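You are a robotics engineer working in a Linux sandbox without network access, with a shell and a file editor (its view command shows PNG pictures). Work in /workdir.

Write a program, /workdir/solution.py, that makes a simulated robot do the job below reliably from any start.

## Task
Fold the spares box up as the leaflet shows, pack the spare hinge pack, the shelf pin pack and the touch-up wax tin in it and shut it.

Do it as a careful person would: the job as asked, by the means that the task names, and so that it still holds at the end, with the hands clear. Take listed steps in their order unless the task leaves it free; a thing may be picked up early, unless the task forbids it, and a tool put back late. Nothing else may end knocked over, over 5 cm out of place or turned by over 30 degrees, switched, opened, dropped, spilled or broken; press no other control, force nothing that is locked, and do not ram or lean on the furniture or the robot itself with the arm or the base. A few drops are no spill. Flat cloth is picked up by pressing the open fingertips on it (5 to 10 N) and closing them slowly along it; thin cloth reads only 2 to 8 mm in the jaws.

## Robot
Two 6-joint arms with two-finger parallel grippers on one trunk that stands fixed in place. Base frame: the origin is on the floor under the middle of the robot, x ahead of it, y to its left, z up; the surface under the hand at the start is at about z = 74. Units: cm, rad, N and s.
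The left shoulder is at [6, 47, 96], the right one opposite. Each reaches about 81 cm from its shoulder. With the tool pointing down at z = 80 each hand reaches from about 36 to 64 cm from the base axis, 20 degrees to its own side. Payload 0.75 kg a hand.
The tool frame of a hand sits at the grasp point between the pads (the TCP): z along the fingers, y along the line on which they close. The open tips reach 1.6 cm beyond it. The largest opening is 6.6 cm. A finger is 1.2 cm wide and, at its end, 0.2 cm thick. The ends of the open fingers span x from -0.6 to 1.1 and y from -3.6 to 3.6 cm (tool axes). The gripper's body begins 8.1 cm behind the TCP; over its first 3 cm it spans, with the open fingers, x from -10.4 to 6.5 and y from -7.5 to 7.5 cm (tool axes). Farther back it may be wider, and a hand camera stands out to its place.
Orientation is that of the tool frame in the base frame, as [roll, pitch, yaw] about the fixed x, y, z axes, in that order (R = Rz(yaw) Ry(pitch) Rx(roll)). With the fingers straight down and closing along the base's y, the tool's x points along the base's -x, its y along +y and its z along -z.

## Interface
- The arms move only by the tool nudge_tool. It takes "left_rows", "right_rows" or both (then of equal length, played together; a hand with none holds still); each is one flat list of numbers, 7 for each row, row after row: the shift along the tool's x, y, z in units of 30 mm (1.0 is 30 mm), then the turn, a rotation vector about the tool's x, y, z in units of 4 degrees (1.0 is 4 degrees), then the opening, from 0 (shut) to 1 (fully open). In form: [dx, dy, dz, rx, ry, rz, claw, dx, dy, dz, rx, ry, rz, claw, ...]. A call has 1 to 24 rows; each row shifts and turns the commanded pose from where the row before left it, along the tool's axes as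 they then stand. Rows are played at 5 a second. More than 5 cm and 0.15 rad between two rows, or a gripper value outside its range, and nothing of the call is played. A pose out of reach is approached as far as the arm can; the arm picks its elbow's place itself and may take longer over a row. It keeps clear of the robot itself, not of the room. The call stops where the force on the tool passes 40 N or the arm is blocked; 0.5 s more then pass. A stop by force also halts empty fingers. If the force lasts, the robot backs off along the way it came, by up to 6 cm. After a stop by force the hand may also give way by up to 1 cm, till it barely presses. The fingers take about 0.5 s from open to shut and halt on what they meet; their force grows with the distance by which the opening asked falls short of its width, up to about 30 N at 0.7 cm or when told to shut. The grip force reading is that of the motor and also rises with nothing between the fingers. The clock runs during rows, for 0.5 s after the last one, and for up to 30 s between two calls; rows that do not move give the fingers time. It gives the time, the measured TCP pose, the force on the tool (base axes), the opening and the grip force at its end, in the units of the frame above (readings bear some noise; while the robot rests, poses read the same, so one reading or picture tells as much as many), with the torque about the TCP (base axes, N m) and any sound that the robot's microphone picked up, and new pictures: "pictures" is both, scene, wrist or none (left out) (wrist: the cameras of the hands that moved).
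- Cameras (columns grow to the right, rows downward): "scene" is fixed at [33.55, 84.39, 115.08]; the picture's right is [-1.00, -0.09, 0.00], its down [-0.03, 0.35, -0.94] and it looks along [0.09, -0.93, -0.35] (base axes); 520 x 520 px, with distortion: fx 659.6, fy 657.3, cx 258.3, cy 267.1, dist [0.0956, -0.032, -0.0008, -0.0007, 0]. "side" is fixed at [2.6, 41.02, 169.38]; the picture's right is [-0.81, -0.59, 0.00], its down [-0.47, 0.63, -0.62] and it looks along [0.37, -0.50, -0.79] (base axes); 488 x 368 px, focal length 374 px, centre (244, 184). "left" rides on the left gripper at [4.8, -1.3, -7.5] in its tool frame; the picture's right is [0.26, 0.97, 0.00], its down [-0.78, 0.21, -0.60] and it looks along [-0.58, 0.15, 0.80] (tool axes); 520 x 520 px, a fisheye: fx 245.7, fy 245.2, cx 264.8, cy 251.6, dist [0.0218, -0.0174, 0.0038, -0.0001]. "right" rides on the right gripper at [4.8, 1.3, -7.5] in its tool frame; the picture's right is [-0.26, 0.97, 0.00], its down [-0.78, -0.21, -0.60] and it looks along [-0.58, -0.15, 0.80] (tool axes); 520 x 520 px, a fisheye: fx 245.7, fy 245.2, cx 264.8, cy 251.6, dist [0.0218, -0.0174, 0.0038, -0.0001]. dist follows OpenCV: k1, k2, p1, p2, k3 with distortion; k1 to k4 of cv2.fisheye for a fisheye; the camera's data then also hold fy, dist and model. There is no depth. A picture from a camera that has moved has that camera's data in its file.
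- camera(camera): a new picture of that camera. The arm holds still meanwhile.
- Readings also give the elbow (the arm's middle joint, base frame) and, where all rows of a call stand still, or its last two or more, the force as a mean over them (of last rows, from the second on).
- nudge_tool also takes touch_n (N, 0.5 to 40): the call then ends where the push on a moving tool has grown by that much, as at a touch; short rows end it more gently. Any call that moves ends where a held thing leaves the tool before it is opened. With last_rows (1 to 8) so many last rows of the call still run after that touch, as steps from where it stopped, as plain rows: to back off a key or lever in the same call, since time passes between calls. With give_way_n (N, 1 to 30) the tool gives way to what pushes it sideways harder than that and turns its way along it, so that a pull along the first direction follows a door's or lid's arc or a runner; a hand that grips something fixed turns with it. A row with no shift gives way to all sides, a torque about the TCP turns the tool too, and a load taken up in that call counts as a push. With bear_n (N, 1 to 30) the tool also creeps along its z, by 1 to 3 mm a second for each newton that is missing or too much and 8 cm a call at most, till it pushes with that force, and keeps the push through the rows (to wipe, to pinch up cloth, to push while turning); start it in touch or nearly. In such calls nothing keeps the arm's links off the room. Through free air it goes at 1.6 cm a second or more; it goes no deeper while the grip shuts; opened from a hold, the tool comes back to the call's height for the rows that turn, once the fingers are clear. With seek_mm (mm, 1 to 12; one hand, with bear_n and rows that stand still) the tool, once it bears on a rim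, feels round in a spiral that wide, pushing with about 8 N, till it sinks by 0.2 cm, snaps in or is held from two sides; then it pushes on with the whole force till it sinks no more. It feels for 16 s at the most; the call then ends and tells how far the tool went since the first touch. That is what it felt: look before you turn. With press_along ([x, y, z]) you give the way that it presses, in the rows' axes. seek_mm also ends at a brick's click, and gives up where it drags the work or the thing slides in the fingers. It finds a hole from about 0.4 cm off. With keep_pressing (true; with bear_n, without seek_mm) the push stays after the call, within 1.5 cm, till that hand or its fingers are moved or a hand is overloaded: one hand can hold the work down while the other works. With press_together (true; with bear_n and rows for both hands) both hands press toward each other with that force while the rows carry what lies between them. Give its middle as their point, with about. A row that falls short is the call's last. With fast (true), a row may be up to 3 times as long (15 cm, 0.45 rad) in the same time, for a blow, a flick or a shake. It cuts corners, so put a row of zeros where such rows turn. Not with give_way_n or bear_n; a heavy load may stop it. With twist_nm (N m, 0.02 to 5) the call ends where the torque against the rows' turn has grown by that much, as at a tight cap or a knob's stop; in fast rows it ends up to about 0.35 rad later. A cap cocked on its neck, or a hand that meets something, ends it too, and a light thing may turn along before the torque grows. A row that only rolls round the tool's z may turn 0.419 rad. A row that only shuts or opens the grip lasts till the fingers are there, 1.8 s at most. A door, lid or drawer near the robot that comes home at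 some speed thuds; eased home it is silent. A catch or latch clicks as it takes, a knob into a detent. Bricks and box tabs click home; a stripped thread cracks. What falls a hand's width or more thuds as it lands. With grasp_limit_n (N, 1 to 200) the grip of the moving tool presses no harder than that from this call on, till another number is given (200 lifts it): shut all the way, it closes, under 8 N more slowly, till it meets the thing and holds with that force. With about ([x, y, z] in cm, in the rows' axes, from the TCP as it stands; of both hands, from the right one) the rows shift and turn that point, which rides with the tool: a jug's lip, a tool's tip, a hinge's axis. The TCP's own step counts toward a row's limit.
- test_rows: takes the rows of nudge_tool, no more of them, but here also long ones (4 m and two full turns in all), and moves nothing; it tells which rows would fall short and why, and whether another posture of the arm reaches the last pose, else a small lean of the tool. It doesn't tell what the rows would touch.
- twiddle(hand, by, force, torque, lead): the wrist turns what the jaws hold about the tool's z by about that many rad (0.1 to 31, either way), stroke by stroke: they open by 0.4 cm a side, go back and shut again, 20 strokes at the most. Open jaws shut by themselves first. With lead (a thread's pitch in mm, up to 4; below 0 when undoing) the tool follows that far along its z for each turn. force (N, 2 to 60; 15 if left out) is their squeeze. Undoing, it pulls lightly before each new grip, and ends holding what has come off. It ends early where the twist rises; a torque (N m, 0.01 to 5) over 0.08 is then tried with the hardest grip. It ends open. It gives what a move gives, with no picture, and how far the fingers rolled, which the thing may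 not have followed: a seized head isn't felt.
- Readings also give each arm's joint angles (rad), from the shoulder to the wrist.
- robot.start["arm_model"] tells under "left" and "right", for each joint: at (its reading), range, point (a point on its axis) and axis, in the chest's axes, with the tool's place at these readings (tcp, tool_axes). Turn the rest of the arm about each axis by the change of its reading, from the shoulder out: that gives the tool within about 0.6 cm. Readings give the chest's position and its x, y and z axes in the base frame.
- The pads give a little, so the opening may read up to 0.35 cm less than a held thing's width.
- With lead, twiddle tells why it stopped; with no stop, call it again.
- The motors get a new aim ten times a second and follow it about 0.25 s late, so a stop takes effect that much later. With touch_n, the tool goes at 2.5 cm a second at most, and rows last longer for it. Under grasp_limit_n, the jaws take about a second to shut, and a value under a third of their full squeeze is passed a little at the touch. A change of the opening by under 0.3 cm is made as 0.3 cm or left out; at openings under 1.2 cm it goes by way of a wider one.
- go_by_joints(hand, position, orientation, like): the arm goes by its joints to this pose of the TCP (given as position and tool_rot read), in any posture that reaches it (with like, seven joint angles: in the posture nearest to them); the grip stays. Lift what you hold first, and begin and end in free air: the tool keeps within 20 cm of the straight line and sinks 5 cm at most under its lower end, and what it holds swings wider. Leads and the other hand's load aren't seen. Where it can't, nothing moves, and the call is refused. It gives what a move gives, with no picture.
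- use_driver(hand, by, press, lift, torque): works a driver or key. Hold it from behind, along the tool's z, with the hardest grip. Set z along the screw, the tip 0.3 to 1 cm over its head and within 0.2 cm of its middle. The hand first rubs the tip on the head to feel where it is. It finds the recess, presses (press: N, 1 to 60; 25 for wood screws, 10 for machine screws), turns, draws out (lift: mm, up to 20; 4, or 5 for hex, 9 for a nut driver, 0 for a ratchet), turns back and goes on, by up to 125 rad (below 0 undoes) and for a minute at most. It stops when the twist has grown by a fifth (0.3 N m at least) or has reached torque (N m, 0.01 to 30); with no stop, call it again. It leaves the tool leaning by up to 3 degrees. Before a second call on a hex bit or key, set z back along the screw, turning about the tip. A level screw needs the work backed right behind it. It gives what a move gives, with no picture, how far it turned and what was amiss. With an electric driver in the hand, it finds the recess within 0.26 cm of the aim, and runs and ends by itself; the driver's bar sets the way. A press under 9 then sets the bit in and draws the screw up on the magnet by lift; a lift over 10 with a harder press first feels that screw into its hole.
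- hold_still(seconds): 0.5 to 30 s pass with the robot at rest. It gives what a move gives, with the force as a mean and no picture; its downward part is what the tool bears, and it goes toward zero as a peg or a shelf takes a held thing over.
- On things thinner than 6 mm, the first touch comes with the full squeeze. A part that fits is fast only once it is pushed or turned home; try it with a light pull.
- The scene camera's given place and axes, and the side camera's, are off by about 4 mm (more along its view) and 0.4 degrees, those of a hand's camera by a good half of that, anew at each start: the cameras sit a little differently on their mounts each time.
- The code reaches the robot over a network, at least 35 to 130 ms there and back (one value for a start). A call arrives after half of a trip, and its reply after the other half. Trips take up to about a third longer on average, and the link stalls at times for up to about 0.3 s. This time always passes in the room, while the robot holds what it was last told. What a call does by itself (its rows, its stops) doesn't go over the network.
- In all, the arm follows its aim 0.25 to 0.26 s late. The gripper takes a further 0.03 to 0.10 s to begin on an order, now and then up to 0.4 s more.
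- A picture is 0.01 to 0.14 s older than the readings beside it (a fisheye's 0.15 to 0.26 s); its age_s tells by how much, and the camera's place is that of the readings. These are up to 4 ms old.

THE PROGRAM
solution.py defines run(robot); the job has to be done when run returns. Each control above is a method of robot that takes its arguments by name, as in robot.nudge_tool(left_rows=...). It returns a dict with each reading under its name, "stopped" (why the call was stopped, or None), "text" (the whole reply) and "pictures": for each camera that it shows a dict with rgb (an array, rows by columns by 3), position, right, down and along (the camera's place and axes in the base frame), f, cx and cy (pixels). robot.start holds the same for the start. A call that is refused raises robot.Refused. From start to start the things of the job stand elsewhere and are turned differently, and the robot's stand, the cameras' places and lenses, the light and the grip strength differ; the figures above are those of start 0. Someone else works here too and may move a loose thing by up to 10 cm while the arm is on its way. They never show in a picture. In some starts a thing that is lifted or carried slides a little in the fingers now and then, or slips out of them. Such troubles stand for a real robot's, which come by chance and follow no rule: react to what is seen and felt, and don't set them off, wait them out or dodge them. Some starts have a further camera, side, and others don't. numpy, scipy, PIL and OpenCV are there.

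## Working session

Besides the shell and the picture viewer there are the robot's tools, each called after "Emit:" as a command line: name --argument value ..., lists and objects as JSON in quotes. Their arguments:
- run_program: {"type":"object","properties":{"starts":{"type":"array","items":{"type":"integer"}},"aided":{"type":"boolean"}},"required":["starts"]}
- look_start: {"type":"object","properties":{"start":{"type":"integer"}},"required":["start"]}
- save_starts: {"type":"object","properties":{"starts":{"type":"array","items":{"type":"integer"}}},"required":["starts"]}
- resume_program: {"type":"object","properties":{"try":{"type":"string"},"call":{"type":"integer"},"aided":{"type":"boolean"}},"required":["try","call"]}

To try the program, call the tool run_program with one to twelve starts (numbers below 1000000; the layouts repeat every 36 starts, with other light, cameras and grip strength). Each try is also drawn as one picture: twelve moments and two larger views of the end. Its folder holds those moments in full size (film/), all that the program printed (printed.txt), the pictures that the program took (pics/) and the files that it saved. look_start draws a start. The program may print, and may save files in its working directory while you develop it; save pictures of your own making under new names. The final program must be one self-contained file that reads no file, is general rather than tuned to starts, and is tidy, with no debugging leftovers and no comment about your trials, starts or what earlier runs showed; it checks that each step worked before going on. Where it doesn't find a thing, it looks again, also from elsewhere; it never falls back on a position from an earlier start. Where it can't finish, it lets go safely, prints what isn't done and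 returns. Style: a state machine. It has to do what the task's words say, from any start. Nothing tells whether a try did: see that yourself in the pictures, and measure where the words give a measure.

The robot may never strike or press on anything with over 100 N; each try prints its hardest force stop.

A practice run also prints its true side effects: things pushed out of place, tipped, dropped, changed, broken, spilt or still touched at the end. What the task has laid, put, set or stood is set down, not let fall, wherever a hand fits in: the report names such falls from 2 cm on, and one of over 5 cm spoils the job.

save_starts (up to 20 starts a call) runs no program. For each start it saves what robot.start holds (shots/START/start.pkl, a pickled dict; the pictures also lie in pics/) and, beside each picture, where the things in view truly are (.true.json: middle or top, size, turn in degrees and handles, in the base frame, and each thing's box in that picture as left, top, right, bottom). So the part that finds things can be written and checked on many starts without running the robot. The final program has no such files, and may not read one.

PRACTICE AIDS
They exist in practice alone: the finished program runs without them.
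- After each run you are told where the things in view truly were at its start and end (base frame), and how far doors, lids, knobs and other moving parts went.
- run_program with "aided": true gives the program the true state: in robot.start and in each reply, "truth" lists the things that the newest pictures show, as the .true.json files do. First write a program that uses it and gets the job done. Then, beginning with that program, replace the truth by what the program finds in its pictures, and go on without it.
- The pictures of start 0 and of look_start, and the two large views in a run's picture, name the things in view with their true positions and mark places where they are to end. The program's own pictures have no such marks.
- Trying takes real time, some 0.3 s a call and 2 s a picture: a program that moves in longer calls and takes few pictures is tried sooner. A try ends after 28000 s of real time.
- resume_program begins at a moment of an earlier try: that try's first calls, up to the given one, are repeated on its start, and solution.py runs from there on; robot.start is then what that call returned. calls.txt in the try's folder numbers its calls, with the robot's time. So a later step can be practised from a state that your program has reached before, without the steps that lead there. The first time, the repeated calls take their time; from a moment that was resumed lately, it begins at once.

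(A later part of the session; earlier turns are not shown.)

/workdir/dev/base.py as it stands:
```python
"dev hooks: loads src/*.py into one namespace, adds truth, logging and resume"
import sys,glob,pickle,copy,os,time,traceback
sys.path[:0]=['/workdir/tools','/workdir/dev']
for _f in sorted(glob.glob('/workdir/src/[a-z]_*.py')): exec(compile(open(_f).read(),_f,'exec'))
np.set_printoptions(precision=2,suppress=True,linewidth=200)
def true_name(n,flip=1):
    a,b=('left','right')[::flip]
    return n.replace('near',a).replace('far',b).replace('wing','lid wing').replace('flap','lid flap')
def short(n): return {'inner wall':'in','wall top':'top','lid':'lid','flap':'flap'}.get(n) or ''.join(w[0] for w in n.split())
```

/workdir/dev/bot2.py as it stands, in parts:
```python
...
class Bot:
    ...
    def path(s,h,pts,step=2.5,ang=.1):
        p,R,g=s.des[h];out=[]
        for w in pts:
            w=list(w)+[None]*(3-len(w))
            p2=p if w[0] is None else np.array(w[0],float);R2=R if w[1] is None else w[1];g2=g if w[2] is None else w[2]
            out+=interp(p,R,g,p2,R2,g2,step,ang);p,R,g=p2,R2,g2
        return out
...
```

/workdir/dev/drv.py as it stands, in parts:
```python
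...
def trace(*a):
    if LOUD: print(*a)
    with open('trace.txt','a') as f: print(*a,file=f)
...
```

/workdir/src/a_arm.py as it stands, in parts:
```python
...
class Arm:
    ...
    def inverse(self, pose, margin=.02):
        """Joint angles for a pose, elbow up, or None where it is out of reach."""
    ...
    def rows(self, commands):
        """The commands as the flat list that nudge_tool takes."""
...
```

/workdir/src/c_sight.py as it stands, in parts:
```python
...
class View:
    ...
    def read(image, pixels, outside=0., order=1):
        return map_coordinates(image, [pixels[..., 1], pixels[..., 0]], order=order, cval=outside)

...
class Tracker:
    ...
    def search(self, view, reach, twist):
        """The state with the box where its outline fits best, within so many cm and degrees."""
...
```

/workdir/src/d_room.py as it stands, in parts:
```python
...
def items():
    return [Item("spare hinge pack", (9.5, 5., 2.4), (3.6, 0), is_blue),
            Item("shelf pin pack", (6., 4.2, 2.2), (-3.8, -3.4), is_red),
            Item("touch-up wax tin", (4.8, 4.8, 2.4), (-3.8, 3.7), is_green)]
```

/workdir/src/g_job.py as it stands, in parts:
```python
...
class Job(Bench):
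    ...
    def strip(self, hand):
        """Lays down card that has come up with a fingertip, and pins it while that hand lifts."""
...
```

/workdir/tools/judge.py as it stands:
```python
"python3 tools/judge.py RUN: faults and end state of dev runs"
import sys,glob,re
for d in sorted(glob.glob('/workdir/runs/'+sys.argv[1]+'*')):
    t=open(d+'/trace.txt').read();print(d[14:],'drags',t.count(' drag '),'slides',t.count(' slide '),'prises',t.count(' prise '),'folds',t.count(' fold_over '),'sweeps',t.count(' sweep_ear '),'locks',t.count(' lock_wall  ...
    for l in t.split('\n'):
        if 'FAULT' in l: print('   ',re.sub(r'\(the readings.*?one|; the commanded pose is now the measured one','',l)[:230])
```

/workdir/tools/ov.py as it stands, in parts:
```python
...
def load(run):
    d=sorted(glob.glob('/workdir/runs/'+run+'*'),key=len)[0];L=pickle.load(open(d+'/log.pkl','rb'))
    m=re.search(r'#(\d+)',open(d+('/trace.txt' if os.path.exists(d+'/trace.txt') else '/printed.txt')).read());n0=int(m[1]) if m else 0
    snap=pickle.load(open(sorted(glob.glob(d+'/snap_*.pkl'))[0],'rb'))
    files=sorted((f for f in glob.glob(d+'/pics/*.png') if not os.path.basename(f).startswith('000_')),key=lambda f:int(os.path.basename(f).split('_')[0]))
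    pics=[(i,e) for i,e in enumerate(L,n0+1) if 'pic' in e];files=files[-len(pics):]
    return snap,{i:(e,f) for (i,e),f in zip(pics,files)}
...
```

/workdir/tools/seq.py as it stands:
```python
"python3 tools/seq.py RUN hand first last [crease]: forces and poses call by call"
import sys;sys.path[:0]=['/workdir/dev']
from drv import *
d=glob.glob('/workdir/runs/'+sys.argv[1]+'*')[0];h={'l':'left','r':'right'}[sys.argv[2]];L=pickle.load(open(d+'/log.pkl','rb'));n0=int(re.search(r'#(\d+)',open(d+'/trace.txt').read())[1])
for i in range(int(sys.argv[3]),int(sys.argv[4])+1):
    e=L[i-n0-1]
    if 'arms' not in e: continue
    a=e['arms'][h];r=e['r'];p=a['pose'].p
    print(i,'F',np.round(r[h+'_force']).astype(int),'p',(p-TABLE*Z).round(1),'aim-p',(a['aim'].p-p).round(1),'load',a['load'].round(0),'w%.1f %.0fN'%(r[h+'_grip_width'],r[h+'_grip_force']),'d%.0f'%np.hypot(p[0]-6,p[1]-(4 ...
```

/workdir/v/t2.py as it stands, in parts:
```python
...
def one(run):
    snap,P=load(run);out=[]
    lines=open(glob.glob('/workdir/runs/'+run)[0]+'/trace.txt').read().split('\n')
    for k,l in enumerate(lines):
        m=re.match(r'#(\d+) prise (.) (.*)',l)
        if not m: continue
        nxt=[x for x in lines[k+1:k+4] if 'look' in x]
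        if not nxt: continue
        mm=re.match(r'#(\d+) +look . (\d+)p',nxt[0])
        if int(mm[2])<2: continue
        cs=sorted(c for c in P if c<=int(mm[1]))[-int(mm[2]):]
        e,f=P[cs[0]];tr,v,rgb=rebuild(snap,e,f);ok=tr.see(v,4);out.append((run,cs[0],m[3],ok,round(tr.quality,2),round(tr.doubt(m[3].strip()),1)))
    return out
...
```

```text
truly, at the start (base frame, cm): spares box middle [46.5, 1.7, 74.1], turned -6.0 degrees; spare hinge pack middle [51.1, -41.1, 75.2], turned 150.0 degrees; spares box inside top [46.5, 1.9, 74.3], turned -6.0 degrees; shelf pin pack middle [29.6, -24.0, 75.1], turned 142.0 degrees; touch-up wax tin middle [33.1, 43.2, 75.2], turned 168.0 degrees; spares box inner wall middle [44.7, -15.4, 74.1], turned to -0.0 degrees (shut 90.0, open 0.0); spares box wall top middle [45.0, -12.5, 74.1], turned to -0.0 degrees (shut 90.0, open 0.0); spares box left front ear middle [33.1, -8.2, 74.1], turned to -0.0 degrees (shut 90.0, open 0.0); spares box front wall middle [45.3, -9.6, 74.1], turned to -0.0 degrees (shut 90.0, open 0.0); spares box right front ear middle [57.6, -10.7, 74.1], turned to -0.0 degrees (shut 90.0, open 0.0); spares box left side middle [34.2, 3.0, 74.1], turned to 0.0 degrees (shut 90.0, open 0.0); spares box left back ear middle [35.4, 14.2, 74.1], turned to 0.0 degrees (shut 90.0, open 0.0); spares box right side middle [58.7, 0.5, 74.1], turned to 0.0 degrees (shut 90.0, open 0.0); spares box left lid wing middle [37.5, 25.2, 74.1], turned to 0.0 degrees (shut 90.0, open 0.0); spares box back wall middle [47.6, 13.0, 74.1], turned to -0.0 degrees (shut 90.0, open 0.0); spares box lid middle [48.7, 23.7, 74.1], turned to 0.0 degrees (shut 90.0, open 0.0)
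truly, at the end (base frame, cm): spares box middle [38.6, -4.7, 74.1], turned 0.0 degrees; spare hinge pack middle [42.1, -4.3, 75.5], turned -89.0 degrees; spares box inside top [38.6, -4.5, 74.3], turned 0.0 degrees; shelf pin pack middle [34.7, -8.2, 75.4], turned -88.0 degrees; touch-up wax tin middle [34.8, -0.9, 75.5], turned 60.0 degrees; spares box wall top middle [38.6, -13.0, 79.5], turned to 82.5 degrees (shut 90.0, open 0.0); spares box left front ear middle [31.9, -13.1, 76.8], turned to 89.6 degrees (shut 90.0, open 0.0); spares box front wall middle [38.6, -13.4, 76.8], turned to 89.5 degrees (shut 90.0, open 0.0); spares box inner wall middle [38.6, -12.6, 76.9], turned to 96.7 degrees (shut 90.0, open 0.0); spares box lid flap middle [38.6, -12.2, 76.9], turned to 86.3 degrees (shut 90.0, open 0.0); spares box left side middle [28.9, -4.7, 76.8], turned to 89.5 degrees (shut 90.0, open 0.0); spares box left lid wing middle [29.4, -4.3, 77.2], turned to 90.3 degrees (shut 90.0, open 0.0); spares box lid middle [38.5, -4.0, 79.3], turned to 93.5 degrees (shut 90.0, open 0.0); spares box left back ear middle [31.8, 3.6, 76.8], turned to 89.6 degrees (shut 90.0, open 0.0); spares box back wall middle [38.5, 4.1, 76.8], turned to 87.7 degrees (shut 90.0, open 0.0); spares box right back ear middle [45.2, 3.7, 76.8], turned to 89.6 degrees (shut 90.0, open 0.0)
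truly, parts that move: spares box inner wall turns from 90 (shut) to 0 (open) degrees: -0 at the start, -0 to 109.2 on the way, 96.7 at the end; spares box wall top turns from 90 (shut) to 0 (open) degrees: -0 at the start, -0 to 107 on the way, 82.5 at the end; spares box left front ear turns from 90 (shut) to 0 (open) degrees: -0 at the start, -67.1 to 143 on the way, 89.6 at the end; spares box front wall turns from 90 (shut) to 0 (open) degrees: -0 at the start, -1.3 to 90.5 on the way, 89.5 at the end; spares box right front ear turns from 90 (shut) to 0 (open) degrees: -0 at the start, -27.9 to 148 on the way, 89.6 at the end; spares box left side turns from 90 (shut) to 0 (open) degrees: 0 at the start, 0 to 157.4 on the way, 89.5 at the end; spares box left back ear turns from 90 (shut) to 0 (open) degrees: 0 at the start, -67 to 144.1 on the way, 89.6 at the end; spares box right side turns from 90 (shut) to 0 (open) degrees: 0 at the start, 0 to 146.9 on the way, 89.5 at the end
END 941 142 gap -1

start 153: the program ran to its end; ended at 1945 s after 879 calls; force stops 0; side effects: none; picture: runs/120_start153/film.png
truly, at the start (base frame, cm): spares box middle [44.3, -9.1, 74.1], turned 7.0 degrees; spare hinge pack middle [33.2, -31.2, 75.2], turned 90.0 degrees; spares box inside top [44.3, -9.0, 74.3], turned 7.0 degrees; shelf pin pack middle [60.0, -34.9, 75.1], turned -12.0 degrees; touch-up wax tin middle [47.9, 37.9, 75.2], turned -25.0 degrees; spares box left back ear middle [30.7, 0.5, 74.1], turned to 0.0 degrees (shut 90.0, open 0.0); spares box left lid wing middle [30.4, 11.8, 74.1], turned to 0.0 degrees (shut 90.0, open 0.0); spares box back wall middle [42.9, 2.1, 74.1], turned to -0.0 degrees (shut 90.0, open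 0.0); spares box lid middle [41.6, 12.8, 74.1], turned to 0.0 degrees (shut 90.0, open 0.0); spares box left side middle [32.1, -10.7, 74.1], turned to 0.0 degrees (shut 90.0, open 0.0); spares box lid flap middle [40.3, 23.1, 74.1], turned to 0.0 degrees (shut 90.0, open 0.0); spares box right lid wing middle [52.7, 14.5, 74.1], turned to 0.0 degrees (shut 90.0, open 0.0); spares box right back ear middle [55.2, 3.5, 74.1], turned to 0.0 degrees (shut 90.0, open 0.0); spares box inner wall middle [46.5, -26.3, 74.1], turned to -0.0 degrees (shut 90.0, open 0.0); spares box wall top middle [46.1, -23.4, 74.1], turned to -0.0 degrees (shut 90.0, open 0.0); spares box left front ear middle [33.5, -21.8, 74.1], turned to -0.0 degrees (shut 90.0, open 0.0)
truly, at the end (base frame, cm): spares box middle [38.0, -4.4, 74.1], turned 0.0 degrees; spare hinge pack middle [41.3, -4.5, 75.5], turned -90.0 degrees; spares box inside top [38.0, -4.2, 74.3], turned 0.0 degrees; shelf pin pack middle [34.2, -7.8, 75.4], turned 91.0 degrees; touch-up wax tin middle [34.2, -0.7, 75.5], turned -98.0 degrees; spares box wall top middle [38.0, -12.8, 79.5], turned to 84.4 degrees (shut 90.0, open 0.0); spares box left front ear middle [31.3, -12.7, 76.8], turned to 89.6 degrees (shut 90.0, open 0.0); spares box front wall middle [38.0, -13.1, 76.8], turned to 89.5 degrees (shut 90.0, open 0.0); spares box inner wall middle [38.0, -12.4, 76.9], turned to 94.8 degrees (shut 90.0, open 0.0); spares box lid flap middle [38.0, -11.9, 76.8], turned to 86.1 degrees (shut 90.0, open 0.0); spares box right front ear middle [44.7, -12.7, 76.8], turned to 89.6 degrees (shut 90.0, open 0.0); spares box left side middle [28.3, -4.4, 76.8], turned to 89.7 degrees (shut 90.0, open 0.0); spares box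 left lid wing middle [28.8, -4.0, 77.2], turned to 90.0 degrees (shut 90.0, open 0.0); spares box lid middle [38.0, -3.7, 79.2], turned to 93.7 degrees (shut 90.0, open 0.0); spares box left back ear middle [31.3, 4.0, 76.8], turned to 89.5 degrees (shut 90.0, open 0.0); spares box back wall middle [38.0, 4.4, 76.8], turned to 87.7 degrees (shut 90.0, open 0.0)
truly, parts that move: spares box left back ear turns from 90 (shut) to 0 (open) degrees: 0 at the start, -48.9 to 144.8 on the way, 89.5 at the end; spares box left lid wing turns from 90 (shut) to 0 (open) degrees: 0 at the start, 0 to 151.6 on the way, 90 at the end; spares box back wall turns from 90 (shut) to 0 (open) degrees: -0 at the start, -0.4 to 90.5 on the way, 87.7 at the end; spares box lid turns from 90 (shut) to 0 (open) degrees: 0 at the start, -1.9 to 93.7 on the way, 93.7 at the end; spares box left side turns from 90 (shut) to 0 (open) degrees: 0 at the start, 0 to 151.9 on the way, 89.7 at the end; spares box lid flap turns from 90 (shut) to 0 (open) degrees: 0 at the start, -12.8 to 130.5 on the way, 86.1 at the end; spares box right lid wing turns from 90 (shut) to 0 (open) degrees: 0 at the start, 0 to 159.8 on the way, 94.4 at the end; spares box right back ear turns from 90 (shut) to 0 (open) degrees: 0 at the start, -27.9 to 144.9 on the way, 89.5 at the end
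END 879 127 gap -2

start 154: the program ran to its end; ended at 2167 s after 1017 calls; force stops 1, the hardest at 40 N; side effects: none; picture: runs/120_start154/film.png
truly, at the start (base frame, cm): spares box middle [44.3, -11.0, 74.1], turned 19.0 degrees; spare hinge pack middle [67.2, -35.3, 75.2], turned -145.0 degrees; spares box inside top [44.2, -10.9, 74.3], turned 19.0 degrees; shelf pin pack middle [40.3, -42.6, 75.1], turned 70.0 degrees; touch-up wax tin middle [52.2, 31.3, 75.2], turned -49.0 degrees; spares box inner wall middle [50.0, -27.3, 74.1], turned to -0.0 degrees (shut 90.0, open 0.0); spares box wall top middle [49.0, -24.5, 74.1], turned to -0.0 degrees (shut 90.0, open 0.0); spares box front wall middle [48.0, -21.7, 74.1], turned to -0.0 degrees (shut 90.0, open 0.0); spares box left front ear middle [36.4, -25.7, 74.1], turned to -0.0 degrees (shut 90.0, open 0.0); spares box left lid wing middle [26.2, 6.4, 74.1], turned to 0.0 degrees (shut 90.0, open 0.0); spares box left back ear middle [28.9, -4.5, 74.1], turned to 0.0 degrees (shut 90.0, open 0.0); spares box left side middle [32.6, -15.1, 74.1], turned to 0.0 degrees (shut 90.0, open 0.0); spares box lid middle [36.9, 9.8, 74.1], turned to 0.0 degrees (shut 90.0, open 0.0); spares box right front ear middle [59.6, -17.6, 74.1], turned to -0.0 degrees (shut 90.0, open 0.0); spares box back wall middle [40.5, -0.4, 74.1], turned to -0.0 degrees (shut 90.0, open 0.0); spares box lid flap middle [33.5, 19.6, 74.1], turned to 0.0 degrees (shut 90.0, open 0.0)
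truly, at the end (base frame, cm): spares box middle [38.6, -8.0, 74.1], turned -5.0 degrees; spare hinge pack middle [42.3, -8.6, 75.5], turned -95.0 degrees; spares box inside top [38.7, -7.8, 74.3], turned -5.0 degrees; shelf pin pack middle [34.5, -11.3, 75.4], turned 85.0 degrees; touch-up wax tin middle [35.5, -3.9, 75.5], turned -129.0 degrees; spares box wall top middle [38.0, -16.3, 79.5], turned to 83.5 degrees (shut 90.0, open 0.0); spares box left front ear middle [31.2, -15.7, 76.8], turned to 89.6 degrees (shut 90.0, open 0.0); spares box front wall middle [37.9, -16.6, 76.8], turned to 89.5 degrees (shut 90.0, open 0.0); spares box inner wall middle [38.0, -15.9, 76.9], turned to 95.7 degrees (shut 90.0, open 0.0); spares box lid flap middle [38.0, -15.5, 76.7], turned to 85.7 degrees (shut 90.0, open 0.0); spares box right front ear middle [44.7, -16.9, 76.8], turned to 89.6 degrees (shut 90.0, open 0.0); spares box lid middle [38.7, -7.3, 79.2], turned to 94.1 degrees (shut 90.0, open 0.0); spares box left side middle [29.0, -7.2, 76.8], turned to 89.6 degrees (shut 90.0, open 0.0); spares box left lid wing middle [29.6, -6.8, 77.1], turned to 91.5 degrees (shut 90.0, open 0.0); spares box right side middle [48.3, -8.8, 76.8], turned to 89.6 degrees (shut 90.0, open 0.0); spares box right lid wing middle [47.8, -8.3, 77.1], turned to 91.6 degrees (shut 90.0, open 0.0)
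truly, parts that move: spares box inner wall turns from 90 (shut) to 0 (open) degrees: -0 at the start, -0 to 108.9 on the way, 95.7 at the end; spares box wall top turns from 90 (shut) to 0 (open) degrees: -0 at the start, -0.4 to 105.5 on the way, 83.5 at the end; spares box front wall turns from 90 (shut) to 0 (open) degrees: -0 at the start, -0.2 to 90.1 on the way, 89.5 at the end; spares box left front ear turns from 90 (shut) to 0 (open) degrees: -0 at the start, -51.3 to 143.4 on the way, 89.6 at the end; spares box left lid wing turns from 90 (shut) to 0 (open) degrees: 0 at the start, 0 to 154.2 on the way, 91.5 at the end; spares box left back ear turns from 90 (shut) to 0 (open) degrees: 0 at the start, -51.3 to 141.5 on the way, 89.5 at the end; spares box left side turns from 90 (shut) to 0 (open) degrees: 0 at the start, 0 to 152.6 on the way, 89.6 at the end; spares box lid turns from 90 (shut) to 0 (open) degrees: 0 at the start, -2.3 to 94.1 on the way, 94.1 at the end
crease_inner_wall: stopped in row 6 (right hand): the force on the tool passed its limit at 40 N (the readings are from after the stop); the commanded pose is now the measured one
END 1017 152 gap -3

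start 155: the program ran to its end; ended at 2070 s after 940 calls; force stops 1, the hardest at 40 N; side effects: none; picture: runs/120_start155/film.png
truly, at the start (base frame, cm): spares box middle [38.6, -20.7, 74.1], turned 32.0 degrees; spare hinge pack middle [33.2, -43.0, 75.2], turned 150.0 degrees; spares box inside top [38.5, -20.5, 74.3], turned 32.0 degrees; shelf pin pack middle [38.9, -53.3, 75.1], turned 82.0 degrees; touch-up wax tin middle [29.4, 23.5, 75.2], turned 34.0 degrees; spares box lid middle [26.7, -2.0, 74.1], turned to 0.0 degrees (shut 90.0, open 0.0); spares box left front ear middle [34.2, -36.8, 74.1], turned to -0.0 degrees (shut 90.0, open 0.0); spares box right lid wing middle [36.0, 4.3, 74.1], turned to 0.0 degrees (shut 90.0, open 0.0); spares box lid flap middle [21.2, 6.7, 74.1], turned to 0.0 degrees (shut 90.0, open 0.0); spares box back wall middle [32.5, -11.1, 74.1], turned to -0.0 degrees (shut 90.0, open 0.0); spares box left lid wing middle [17.0, -7.7, 74.1], turned to 0.0 degrees (shut 90.0, open 0.0); spares box right back ear middle [42.9, -4.6, 74.1], turned to 0.0 degrees (shut 90.0, open 0.0); spares box left side middle [28.2, -27.3, 74.1], turned to 0.0 degrees (shut 90.0, open 0.0); spares box left back ear middle [22.2, -17.8, 74.1], turned to 0.0 degrees (shut 90.0, open 0.0); spares box inner wall middle [47.8, -35.2, 74.1], turned to -0.0 degrees (shut 90.0, open 0.0); spares box wall top middle [46.3, -32.8, 74.1], turned to -0.0 degrees (shut 90.0, open 0.0)
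truly, at the end (base frame, cm): spares box middle [38.8, -4.3, 74.1], turned 0.0 degrees; spare hinge pack middle [42.6, -4.2, 75.5], turned -90.0 degrees; spares box inside top [38.8, -4.1, 74.3], turned 0.0 degrees; shelf pin pack middle [34.9, -7.8, 75.4], turned -88.0 degrees; touch-up wax tin middle [34.8, -0.9, 75.5], turned -57.0 degrees; spares box wall top middle [38.9, -12.7, 79.5], turned to 81.7 degrees (shut 90.0, open 0.0); spares box left front ear middle [32.2, -12.7, 76.8], turned to 89.6 degrees (shut 90.0, open 0.0); spares box front wall middle [38.9, -13.0, 76.8], turned to 89.5 degrees (shut 90.0, open 0.0); spares box inner wall middle [38.9, -12.3, 76.9], turned to 97.4 degrees (shut 90.0, open 0.0); spares box lid flap middle [38.9, -11.8, 76.8], turned to 85.9 degrees (shut 90.0, open 0.0); spares box right front ear middle [45.6, -12.6, 76.8], turned to 89.6 degrees (shut 90.0, open 0.0); spares box left side middle [29.2, -4.4, 76.8], turned to 89.8 degrees (shut 90.0, open 0.0); spares box left lid wing middle [29.7, -3.9, 77.1], turned to 92.6 degrees (shut 90.0, open 0.0); spares box lid middle [38.8, -3.6, 79.2], turned to 93.9 degrees (shut 90.0, open 0.0); spares box left back ear middle [32.1, 4.0, 76.8], turned to 89.5 degrees (shut 90.0, open 0.0); spares box back wall middle [38.8, 4.4, 76.8], turned to 87.7 degrees (shut 90.0, open 0.0)
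truly, parts that move: spares box lid turns from 90 (shut) to 0 (open) degrees: 0 at the start, -1.7 to 93.9 on the way, 93.9 at the end; spares box left front ear turns from 90 (shut) to 0 (open) degrees: -0 at the start, -48.5 to 142.3 on the way, 89.6 at the end; spares box right lid wing turns from 90 (shut) to 0 (open) degrees: 0 at the start, 0 to 157.4 on the way, 93.2 at the end; spares box lid flap turns from 90 (shut) to 0 (open) degrees: 0 at the start, -12.9 to 128.4 on the way, 85.9 at the end; spares box back wall turns from 90 (shut) to 0 (open) degrees: -0 at the start, -0.6 to 90.5 on the way, 87.7 at the end; spares box left lid wing turns from 90 (shut) to 0 (open) degrees: 0 at the start, 0 to 155.4 on the way, 92.6 at the end; spares box right back ear turns from 90 (shut) to 0 (open) degrees: 0 at the start, -27.9 to 143.2 on the way, 89.7 at the end; spares box left side turns from 90 (shut) to 0 (open) degrees: 0 at the start, 0 to 151.8 on the way, 89.8 at the end
lid_flaps: stopped in row 9 (left hand): the force on the tool passed its limit at 40 N (the readings are from after the stop); the commanded pose is now the measured one
END 940 140 gap -1
```

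```bash
cd /workdir && python3 tools/judge.py 120 | cut -c1-215 | sed 's/the force on the tool passed its limit//' 
```

```text
120_start144 drags 1 slides 3 prises 10 folds 6 sweeps 4 locks 1
120_start145 drags 8 slides 7 prises 13 folds 6 sweeps 4 locks 0
    #354 FAULT no free way for the left hand to [ 38. -16.  83.] ['crease_inner_wall:194', 'prise_up:155', 'strip:134', '__enter__:141', 'holding:238', 'perform:44', 'perform:221', 'travel:141', 'route:136']
    #635 FAULT stopped in row 13 (left hand):  at 40 N (the readings are from after the stop); the commanded pose is now the me ['back_wall:268', 'prise_up:150', 'perform:44', '
120_start146 drags 0 slides 7 prises 19 folds 5 sweeps 4 locks 0
    #661 FAULT the far wing won't come off the table ['lid_flaps:284', 'prise_up:160']
    #768 FAULT stopped in row 13 (left hand):  at 40 N (the readings are from after the stop); the commanded pose is now the me ['lid_flaps:284', 'prise_up:150', 'perform:44', '
120_start147 drags 2 slides 5 prises 11 folds 5 sweeps 4 locks 1
120_start148 drags 0 slides 3 prises 15 folds 6 sweeps 4 locks 1
    #246 FAULT stopped in row 13 (right hand):  at 40 N (the readings are from after the stop); the commanded pose is now the m ['crease_inner_wall:194', 'prise_up:150', 'perfor
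120_start149 drags 3 slides 4 prises 10 folds 6 sweeps 4 locks 1
120_start150 drags 2 slides 3 prises 11 folds 6 sweeps 4 locks 0
    #466 FAULT stopped in row 2 (right hand):  at 48 N (the readings are from after the stop); the commanded pose is now the me ['front_wall:243', 'perform:44', 'perform:230', '
120_start151 drags 1 slides 3 prises 10 folds 5 sweeps 4 locks 1
120_start152 drags 4 slides 5 prises 9 folds 5 sweeps 4 locks 1
120_start153 drags 1 slides 5 prises 9 folds 6 sweeps 4 locks 1
120_start154 drags 2 slides 6 prises 16 folds 5 sweeps 4 locks 0
    #254 FAULT stopped in row 6 (right hand):  at 40 N (the readings are from after the stop); the commanded pose is now the me ['crease_inner_wall:194', 'prise_up:150', 'perfor
120_start155 drags 1 slides 5 prises 11 folds 6 sweeps 4 locks 1
    #653 FAULT stopped in row 9 (left hand):  at 40 N (the readings are from after the stop); the commanded pose is now the mea ['lid_flaps:284', 'prise_up:150', 'perform:44', '
```

```bash
cd /workdir && sed -n '/== lid_flaps/,/== pack/p' runs/120_start146/trace.txt | cut -c1-110 | head -24; python3 tools/seq.py 120_start146 l 535 562 "right lid wing" | cut -c1-125
```

```text
== lid_flaps #502 t=1075 fw=91/90 top=80/82 in=100/97 bw=4/6? flap=19/19 ns=91/90 nfe=90/90 nbe=86/86 fs=90/90
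#502 prise l far wing
#521   look l 1p q0.89 fW=2/1 @37.4,-4.3,5 e0.6,0.1,0
#521 prise l far wing
#540   look l 1p q0.89 fW=1/0 @37.3,-4.1,8 e0.7,0.2,1
#540 prise l far wing
#558   look l 1p q0.90 fW=2/0 @37.1,-4.0,9 e0.7,0.2,1
#558 prise l far wing
#575   look l 1p q0.89 fW=2/0 @37.0,-3.9,11 e0.7,0.2,1
#575 prise l far wing
#593   look l 1p q0.90 fW=4/1 @36.8,-3.7,12 e0.6,0.2,0
#593 prise l far wing
#610   look l 1p q0.90 fW=2/0 @36.7,-3.6,14 e0.6,0.2,0
#610 prise l far wing
#627   look l 1p q0.90 fW=2/0 @36.6,-3.6,16 e0.7,0.2,0
#627 prise l far wing
#644   look l 1p q0.90 top=74/82 fW=2/0 @36.5,-3.6,18 e0.7,0.1,0
#644 prise l far wing
#661   look l 1p q0.89 top=73/82 fW=3/0 @36.4,-3.5,20 e0.6,0.2,1
#661 FAULT the far wing won't come off the table ['lid_flaps:284', 'prise_up:160']
== recover #661 t=1372 fw=91/90? top=73/82 in=100/97 bw=4/4 flap=24/19 ns=91/90 nfe=90/90? nbe=84/85 fs=91/90 
#667   look l 1p q0.68 top=73/82 @36.5,-3.5,19 e0.7,0.2,0
== lid_flaps #667 t=1380 fw=90/90 top=73/82 in=100/97 bw=4/4 flap=22/19? ns=90/90 nfe=90/90 nbe=84/85 fs=91/90
#667 prise l far wing
535 F [-10   6   1] p [46.  20.2  8.5] aim-p [-0.2 -0.  -0.5] load [0. 0. 0.] w6.6 0N d48 0 
537 F [  7 -12  -3] p [34.5 11.7 12.8] aim-p [-0.3  0.  -0.7] load [0. 0. 0.] w6.6 0N d45 0 
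538 F [  6 -10  -2] p [34.  11.2 13. ] aim-p [-0.3  0.1 -0.7] load [0. 0. 0.] w6.6 0N d45 0 
539 F [  7 -10  -3] p [33.9 11.2 13.1] aim-p [-0.2  0.2 -0.7] load [0. 0. 0.] w6.6 0N d45 0 
541 F [-10   7   0] p [44.5 20.2  8.7] aim-p [-0.2  0.  -0.5] load [0. 0. 0.] w6.6 0N d47 0 
542 F [-10   8   0] p [45.  20.6  8.6] aim-p [-0.2  0.  -0.6] load [0. 0. 0.] w6.6 0N d47 0 
543 F [-10   7   0] p [45.  20.6  8.5] aim-p [-0.2  0.  -0.5] load [0. 0. 0.] w6.6 0N d47 0 
545 F [-9  7  1] p [45.  20.6  8.5] aim-p [-0.2  0.  -0.5] load [0. 0. 0.] w6.6 0N d47 0 
546 F [ 2 -2  3] p [45.2 20.6  2.4] aim-p [-0.2 -0.  -0.5] load [0. 0. 0.] w6.6 0N d47 0 
547 F [-1  0  4] p [45.1 20.7  1.4] aim-p [-0.1 -0.1 -0.4] load [0. 0. 0.] w6.6 0N d47 0 
548 F [13 -9 -6] p [44.6 20.6  0.7] aim-p [-0.3 -0.  -0.4] load [0. 0. 0.] w6.6 0N d47 0 
549 F [12 -8  4] p [44.5 20.7  0.4] aim-p [ 0.  -0.2 -0.1] load [ -0.  -0. -27.] w6.0 7N d47 6 
550 F [ 6 -7 -2] p [43.3 20.9  1.5] aim-p [ 0.5 -0.4  0.4] load [ -0.  -0. -27.] w4.1 0N d46 0 
551 F [ 0  0 -9] p [43.7 20.8  4.1] aim-p [ 0.1 -0.3 -0.2] load [0. 0. 0.] w4.2 0N d46 0 
552 F [-9  7  1] p [44.9 20.6  8.5] aim-p [-0.2 -0.  -0.5] load [0. 0. 0.] w6.5 0N d47 0 
553 F [-11   7   0] p [44.9 20.6  8.5] aim-p [-0.2  0.  -0.5] load [0. 0. 0.] w6.5 0N d47 0 
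555 F [  7 -12  -1] p [33.8 11.8 12.9] aim-p [-0.1 -0.  -0.7] load [0. 0. 0.] w6.5 0N d45 0 
556 F [  7 -11  -3] p [33.4 11.3 13. ] aim-p [-0.2  0.1 -0.7] load [0. 0. 0.] w6.5 0N d45 0 
557 F [  6 -10  -3] p [33.4 11.4 13. ] aim-p [-0.1  0.  -0.7] load [0. 0. 0.] w6.5 0N d45 0 
559 F [-10   7   0] p [43.8 20.6  8.6] aim-p [-0.2 -0.1 -0.5] load [0. 0. 0.] w6.5 0N d46 0 
560 F [-9  6  1] p [44.2 21.   8.5] aim-p [-0.1 -0.1 -0.5] load [0. 0. 0.] w6.5 0N d46 0 
561 F [-8  6  1] p [44.2 21.   8.5] aim-p [-0.1 -0.1 -0.5] load [0. 0. 0.] w6.5 0N d46 0 
```

```bash
cd /workdir && cat > tools/sagfit.py <<'E'
"per run and arm: how the joints truly give, against the model, at rest in free air"
import sys;sys.path[:0]=['/workdir/dev']
from drv import *
def data(d,name):
    L=pickle.load(open(d+'/log.pkl','rb'));j=pickle.load(open(sorted(glob.glob(d+'/snap_*.pkl'))[0],'rb'));h=j['rig'].hands[name=='right'];h.offset=np.zeros(6);h.stand=np.zeros(3);rows=[]
    for k,(e,n) in enumerate(zip(L,L[1:])):
        if 'arms' in e and e['kind']=='nudge_tool' and n.get('pic',{}).get('hand')==name:
            a=e['arms'][name];qc=h.inverse(a['command'],-.2)
            if qc is None or a['load'].any(): continue
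            rows.append((k,a['q']-qc,h.sag(a['q'],np.zeros(3)),a['heading'],(a['pose'].p-a['aim'].p)[2]))
    return [np.array(x) for x in zip(*rows)]
if __name__=='__main__':
  for d in sorted(sum((glob.glob('/workdir/runs/'+a+'*') for a in sys.argv[1:]),[])):
    out=[]
    for name in ('left','right'):
        k,dq,sag,head,dz=data(d,name);s=[]
        for i in (1,2,4):
            A=np.column_stack([sag[:,i],-head[:,i]]);c=np.linalg.lstsq(A,dq[:,i],rcond=None)[0];s.append('%.2f/%2.0f~%.0f'%(c[0],1e3*c[1],1e3*np.std(dq[:,i]-A@c)))
        out.append(name[0]+' '+' '.join(s)+' dz%5.2f~%.2f'%(dz.mean(),dz.std()))
    print(d[-3:],' | '.join(out))
E
python3 tools/sagfit.py 120 109
```

```text
132 l 1.07/11~5 0.67/ 5~3 1.35/ 2~3 dz 0.03~0.21 | r 0.98/12~10 1.53/ 8~15 -1.37/ 9~16 dz-0.15~0.18
133 l 1.17/12~8 0.82/ 5~7 -0.13/ 3~5 dz-0.05~0.30 | r 1.31/13~6 0.68/ 8~8 0.81/ 4~6 dz-0.14~0.20
134 l 1.10/12~5 0.90/ 7~5 -0.86/ 4~5 dz-0.06~0.27 | r 1.26/13~5 0.73/ 7~5 1.41/ 4~5 dz-0.10~0.20
135 l 1.20/13~6 0.90/ 6~5 0.26/ 2~4 dz-0.10~0.22 | r 1.10/14~5 1.10/ 7~7 -0.46/ 3~5 dz-0.09~0.16
136 l 1.02/11~5 1.39/ 6~8 -1.11/ 3~5 dz-0.11~0.19 | r 0.85/12~7 1.12/ 8~8 0.32/ 5~6 dz 0.06~0.30
137 l 1.00/13~5 0.72/ 6~5 0.28/ 2~5 dz 0.08~0.28 | r 1.53/12~10 -0.34/ 4~17 4.26/-1~12 dz 0.02~0.20
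138 l 1.43/12~6 0.49/ 6~6 1.96/ 3~5 dz-0.18~0.25 | r 1.39/11~9 0.23/ 7~10 2.80/ 1~6 dz-0.06~0.22
139 l 1.34/14~5 0.69/ 5~7 1.53/ 2~4 dz-0.20~0.18 | r 1.10/13~5 0.89/ 7~7 1.24/ 5~6 dz-0.04~0.16
140 l 1.38/12~5 0.42/ 4~7 1.24/ 2~6 dz-0.09~0.13 | r 1.18/13~4 1.01/ 7~6 1.38/ 4~5 dz-0.12~0.14
141 l 1.42/13~5 0.66/ 4~6 1.02/ 2~4 dz-0.19~0.13 | r 1.20/13~5 0.96/ 7~5 0.24/ 4~5 dz-0.12~0.22
142 l 1.23/12~6 0.55/ 7~7 2.05/ 2~4 dz-0.06~0.15 | r 1.25/13~5 0.91/ 7~8 2.18/ 3~6 dz-0.14~0.17
143 l 0.93/13~4 1.41/ 7~6 -0.16/ 4~5 dz-0.05~0.14 | r 1.25/13~6 0.86/ 6~7 0.72/ 4~4 dz-0.11~0.19
144 l 1.09/13~6 0.82/ 6~6 0.79/ 2~4 dz-0.01~0.26 | r 1.65/10~8 -0.05/ 3~11 3.38/-0~6 dz-0.15~0.19
145 l 1.11/13~6 1.06/ 9~8 1.16/ 3~6 dz-0.10~0.21 | r 1.15/14~6 0.88/ 8~8 1.69/ 4~6 dz-0.08~0.18
146 l 0.77/11~10 1.11/ 6~6 -0.75/ 2~5 dz 0.11~0.35 | r 1.19/13~5 1.16/ 7~6 1.46/ 4~5 dz-0.18~0.17
147 l 1.28/13~6 0.61/ 7~8 0.75/ 2~6 dz-0.08~0.23 | r 1.57/14~5 0.66/ 4~8 -2.44/ 4~7 dz-0.28~0.16
148 l 1.23/13~3 0.58/ 5~5 1.59/ 1~4 dz-0.04~0.18 | r 1.30/13~4 0.50/ 8~6 2.42/ 1~6 dz-0.10~0.16
149 l 1.07/12~6 0.84/ 8~4 -0.05/ 4~4 dz-0.01~0.26 | r 1.98/12~7 -0.36/ 3~11 2.55/-0~6 dz-0.30~0.16
150 l 1.07/14~5 1.25/ 7~8 0.37/ 6~6 dz-0.10~0.17 | r 1.25/11~7 0.32/ 5~8 5.68/ 2~8 dz-0.01~0.30
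151 l 1.55/12~9 -0.10/ 3~19 1.77/ 0~8 dz-0.10~0.12 | r 1.33/12~6 0.46/ 5~6 1.51/ 1~4 dz-0.07~0.18
152 l 1.42/12~4 0.38/ 6~7 0.74/ 2~5 dz-0.12~0.14 | r 1.08/12~5 0.94/ 7~6 0.40/ 3~4 dz-0.05~0.15
153 l 1.01/13~8 0.94/ 7~9 0.64/ 4~6 dz 0.02~0.27 | r 1.31/12~6 0.46/ 6~8 3.90/-0~8 dz-0.07~0.19
154 l 1.11/14~5 0.78/ 8~6 0.98/ 4~5 dz-0.02~0.21 | r 1.33/13~8 0.81/ 6~14 -0.05/ 3~7 dz-0.17~0.16
155 l 1.30/13~5 0.95/ 6~5 -0.08/ 4~5 dz-0.18~0.21 | r 1.35/14~6 0.65/ 6~7 1.29/ 3~4 dz-0.11~0.18
```

```bash
cd /workdir && cat > tools/prises2.py <<'E'
"every prise: height lag before touch, force at the pinch, outcome"
import sys;sys.path[:0]=['/workdir/dev']
from drv import *
R=[]
for d in sorted(sum((glob.glob('/workdir/runs/'+a+'*') for a in sys.argv[1:] if a[0]!='-'),[])):
    L=pickle.load(open(d+'/log.pkl','rb'));txt=open(d+'/trace.txt').read();n0=int(re.search(r'#(\d+)',txt)[1]);flip=pickle.load(open(sorted(glob.glob(d+'/snap_*.pkl'))[0],'rb'))['tracker'].flip
    for m in re.finditer(r'#(\d+) prise (.) (.*)',txt):
        a=int(m[1])-n0;b=[int(x)-n0 for x in re.findall(r'#(\d+)',txt[m.end():])][0];h={'l':'left','r':'right'}[m[2]];tn=true_name(m[3].strip(),flip)
        E=[e for e in L[a:min(b,a+25)] if 'arms' in e];pre=[e for e in E if abs(e['arms'][h]['aim'].p[2]-TABLE-1.04)<.12 and not e['arms'][h]['load'].any() and e['arms'][h]['aim'].w>6.55]
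        ld=[e for e in E if e['arms'][h]['load'][2]<-5]
        if not pre or not ld or tn not in ld[0]['T']: continue
        A=pre[0]['arms'][h];p=A['pose'].p;stop=any('force' in (e['r']['stopped'] or '') for e in ld)
        R.append((int(d[-3:].strip('t')),NAMES.index(m[3].strip()),p[2]-A['aim'].p[2],np.hypot(p[0]-6,abs(p[1]-(47 if h=='left' else -47))),-ld[0]['arms'][h]['load'][2],np.linalg.norm(ld[0]['r'][h+'_force']),ld[0]['r'][h+'_force'][2],L[min(b,a+25)-1]['T'][tn]['now']-pre[0]['T'][tn]['now'],pre[0]['T'][tn]['now'],stop,len(ld)))
R=np.array(R,float);print(len(R),'lag',np.percentile(R[:,2],[1,10,50,90,99]).round(2))
for lo,hi in ((-1,-.2),(-.2,-.1),(-.1,0),(0,.1),(.1,.25),(.25,1)):
    s=R[(R[:,2]>=lo)&(R[:,2]<hi)];s2=s[s[:,9]==0];print((lo,hi),len(s),'fail %.2f'%np.mean(s2[:,7]<3),'stops',int(s[:,9].sum()),'Fz/load %.2f'%np.median(s2[:,6]/s2[:,4]),'|F| p90 %.0f'%np.percentile(s2[:,5],90))
for r in R[R[:,9]>0]: print('stop',int(r[0]),NAMES[int(r[1])],'lag %.2f d %.0f load %.0f |F| %.0f before %.0f call %d'%(r[2],r[3],r[4],r[5],r[8],r[10]))
for k in set(R[:,1]):
    s=R[(R[:,1]==k)&(R[:,9]==0)];print(NAMES[int(k)],len(s),'fail %.2f'%np.mean(s[:,7]<3),'d',np.percentile(s[:,3],[10,50,90]).round(),'Fz',np.percentile(s[:,6],[10,50,90]).round(),'|F|',np.percentile(s[:,5],[50,90,100]).round())
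for lo,hi in ((-9,10),(10,15),(15,20),(20,25),(25,50)):
    s=R[(R[:,6]>=lo)&(R[:,6]<hi)&(R[:,9]==0)];print('Fz',(lo,hi),len(s),'fail %.2f'%np.mean(s[:,7]<3))
E
python3 tools/prises2.py 098 105 109 120
```

```text
547 lag [-0.58 -0.4  -0.22 -0.01  0.6 ]
(-1, -0.2) 307 fail 0.09 stops 7 Fz/load 0.82 |F| p90 27
(-0.2, -0.1) 118 fail 0.03 stops 1 Fz/load 0.67 |F| p90 23
(-0.1, 0) 74 fail 0.05 stops 0 Fz/load 0.43 |F| p90 21
(0, 0.1) 18 fail 0.11 stops 0 Fz/load 0.39 |F| p90 21
(0.1, 0.25) 9 fail 0.11 stops 0 Fz/load 0.63 |F| p90 19
(0.25, 1) 21 fail 0.57 stops 0 Fz/load 0.17 |F| p90 19
stop 100 inner wall lag -0.25 d 40 load 26 |F| 22 before 0 call 2
stop 99 flap lag -0.58 d 40 load 26 |F| 29 before 19 call 3
stop 135 far side lag -0.24 d 55 load 28 |F| 17 before 22 call 2
stop 145 flap lag -0.36 d 36 load 24 |F| 23 before 0 call 2
stop 146 near wing lag -0.10 d 37 load 24 |F| 20 before 0 call 2
stop 148 inner wall lag -0.39 d 41 load 27 |F| 24 before -0 call 2
stop 154 inner wall lag -0.58 d 36 load 24 |F| 6 before -0 call 1
stop 155 near wing lag -0.60 d 37 load 24 |F| 4 before 0 call 1
inner wall 55 fail 0.05 d [36. 41. 43.] Fz [17. 21. 26.] |F| [23. 29. 31.]
flap 92 fail 0.02 d [37. 40. 43.] Fz [18. 21. 25.] |F| [22. 27. 31.]
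near side 91 fail 0.00 d [35. 42. 45.] Fz [18. 21. 24.] |F| [23. 26. 29.]
near wing 75 fail 0.28 d [36. 37. 38.] Fz [18. 21. 25.] |F| [23. 28. 31.]
far side 117 fail 0.09 d [51. 55. 56.] Fz [10. 12. 15.] |F| [18. 20. 21.]
far wing 109 fail 0.12 d [46. 51. 53.] Fz [ 5. 11. 13.] |F| [17. 19. 21.]
Fz (-9, 10) 58 fail 0.26
Fz (10, 15) 165 fail 0.06
Fz (15, 20) 105 fail 0.05
Fz (20, 25) 180 fail 0.07
Fz (25, 50) 31 fail 0.23
```

```bash
cd /workdir && python3 - <<'E'
import sys;sys.path[:0]=['/workdir/dev']
from drv import *
R={}
for d in sorted(glob.glob('/workdir/runs/120_*')+glob.glob('/workdir/runs/109_*')):
    L=pickle.load(open(d+'/log.pkl','rb'));txt=open(d+'/trace.txt').read();n0=int(re.search(r'#(\d+)',txt)[1])
    for m in re.finditer(r'#(\d+) prise (.) (.*)',txt):
        a=int(m[1])-n0;b=[int(x)-n0 for x in re.findall(r'#(\d+)',txt[m.end():])][0];h={'l':'left','r':'right'}[m[2]]
        ld=[e for e in L[a:min(b,a+25)] if 'arms' in e and e['arms'][h]['load'][2]<-5]
        if len(ld)==3 and not any(e['r']['stopped'] for e in ld): R.setdefault(m[3],[]).append([[np.linalg.norm(e['r'][h+'_force']),e['r'][h+'_force'][2],np.linalg.norm(e['r'][h+'_force'][:2]),e['arms'][h]['pose'].p[2]-e['arms'][h]['aim'].p[2]] for e in ld])
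for k,v in R.items():
    v=np.array(v);print(k,len(v),*['| F %s Fz %.0f Fh %.0f dz %.2f'%(np.percentile(v[:,i,0],[50,90,100]).round(),*np.median(v[:,i,1:],0)) for i in range(3)])
E
python3 tools/seq.py 120_start148 r 242 247 "inner wall"| cut -c1-130;python3 tools/seq.py 120_start155 l 649 654 "left lid wing" lid | cut -c1-130;python3 tools/seq.py 120_start150 r 459 467 "front wall" "wall top" "inner wall"| cut -c1-130
```

```text
far side 27 | F [18. 20. 21.] Fz 13 Fh 13 dz 0.08 | F [21. 24. 25.] Fz 20 Fh 4 dz -0.32 | F [26. 28. 30.] Fz 24 Fh 11 dz -0.01
near side 31 | F [23. 26. 29.] Fz 21 Fh 8 dz 0.07 | F [27. 29. 34.] Fz 22 Fh 16 dz -0.26 | F [14. 15. 15.] Fz 12 Fh 6 dz 0.06
inner wall 24 | F [23. 28. 30.] Fz 21 Fh 9 dz 0.06 | F [26. 30. 30.] Fz 22 Fh 15 dz -0.18 | F [13. 14. 15.] Fz 11 Fh 6 dz 0.02
far wing 15 | F [17. 19. 21.] Fz 12 Fh 12 dz 0.08 | F [18. 20. 21.] Fz 16 Fh 8 dz -0.70 | F [28. 30. 32.] Fz 25 Fh 13 dz -0.15
flap 25 | F [23. 27. 30.] Fz 21 Fh 7 dz 0.06 | F [22. 25. 30.] Fz 18 Fh 12 dz -0.52 | F [12. 13. 15.] Fz 10 Fh 7 dz -0.09
near wing 11 | F [22. 26. 26.] Fz 22 Fh 7 dz 0.05 | F [24. 26. 27.] Fz 19 Fh 14 dz -0.47 | F [11. 12. 12.] Fz 9 Fh 6 dz -0.09
242 F [2 1 5] p [ 40.1 -24.4   1.5] aim-p [0.  0.1 0.4] load [0. 0. 0.] w6.6 0N d41 -0 
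243 F [2 1 3] p [ 40.  -24.4   0.7] aim-p [0.1 0.1 0.4] load [0. 0. 0.] w6.6 0N d41 -0 
244 F [-15 -12  17] p [ 40.1 -24.4   0.2] aim-p [0.1 0.9 0.1] load [0. 0. 0.] w6.6 0N d41 -0 
245 F [-7 -5 22] p [ 40.2 -24.2   0.3] aim-p [-0.1 -0.2  0.1] load [ -0.  -0. -27.] w6.0 8N d41 2 
246 F [0 0 0] p [ 40.4 -23.2   2.4] aim-p [0. 0. 0.] load [ -0.  -0. -27.] w4.5 0N d42 18 stopped in row 13 
247 F [-1 -1  0] p [ 40.4 -23.2   2.4] aim-p [-0.   0.   0.1] load [0. 0. 0.] w3.6 0N d42 18 stopped (right han
649 F [ 1 -4 -4] p [29.4 18.4  7.7] aim-p [ 0.1 -0.   0.3] load [0. 0. 0.] w6.5 0N d37 0 -1 
650 F [ 0 -1  4] p [29.  18.6  1.2] aim-p [ 0.2 -0.3  0.6] load [0. 0. 0.] w6.5 0N d37 0 -1 
651 F [ 2 -1  4] p [29.  18.6  0.4] aim-p [ 0.2 -0.3  0.6] load [0. 0. 0.] w6.5 0N d37 0 -1 
652 F [-16  15  28] p [29.1 18.5  0.3] aim-p [ 0.8 -0.1  0.1] load [0. 0. 0.] w6.6 2N d37 0 -1 
653 F [-2  3  2] p [28.8 18.5  0.1] aim-p [0. 0. 0.] load [ -0.  -0. -24.] w6.1 2N d37 0 -1 stopped in row 9 (
654 F [ 5 -7 -7] p [29.1 18.3  0.6] aim-p [-0.3  0.2 -0.5] load [0. 0. 0.] w6.6 0N d37 0 -1 
459 F [ 8  6 -2] p [ 38.8 -16.4  10.4] aim-p [-0.2  0.2 -0.4] load [0. 0. 0.] w6.6 0N d45 27 61 8 
460 F [ 9  6 -7] p [ 38.6 -15.3   3.6] aim-p [ 0.1 -0.1 -0.5] load [0. 0. 0.] w6.6 0N d45 27 61 8 
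461 F [-8 -8 10] p [ 39.4 -10.6   7.5] aim-p [-0.7  0.5 -0.5] load [0. 0. 0.] w6.6 0N d49 81 61 8 
462 F [ 3  1 10] p [ 39.4 -10.9   7.1] aim-p [-0.6 -0.1 -0.9] load [0. 0. 0.] w4.1 0N d49 84 68 8 
463 F [-7 -9  8] p [ 39.4 -10.8   6.4] aim-p [-0.6  0.1 -0.9] load [0. 0. 0.] w3.9 0N d49 83 70 8 
464 F [-6 -8  9] p [ 39.4 -10.9   5.6] aim-p [-0.6  0.1 -1. ] load [-0. -0. -2.] w3.3 1N d49 82 87 11 
465 F [-1  1 40] p [ 39.5 -10.5   5.5] aim-p [-0.7 -0.6 -3. ] load [-0. -0. -2.] w3.1 4N d50 88 97 8 
466 F [-3 -2  5] p [ 39.5 -10.4   5.7] aim-p [0. 0. 0.] load [0. 0. 0.] w3.0 0N d50 90 85 8 stopped in row 2 (
467 F [ 0  0 -4] p [ 39.8 -10.2   6.4] aim-p [-0.4 -0.2 -0.7] load [0. 0. 0.] w5.0 0N d50 81 80 11 
```

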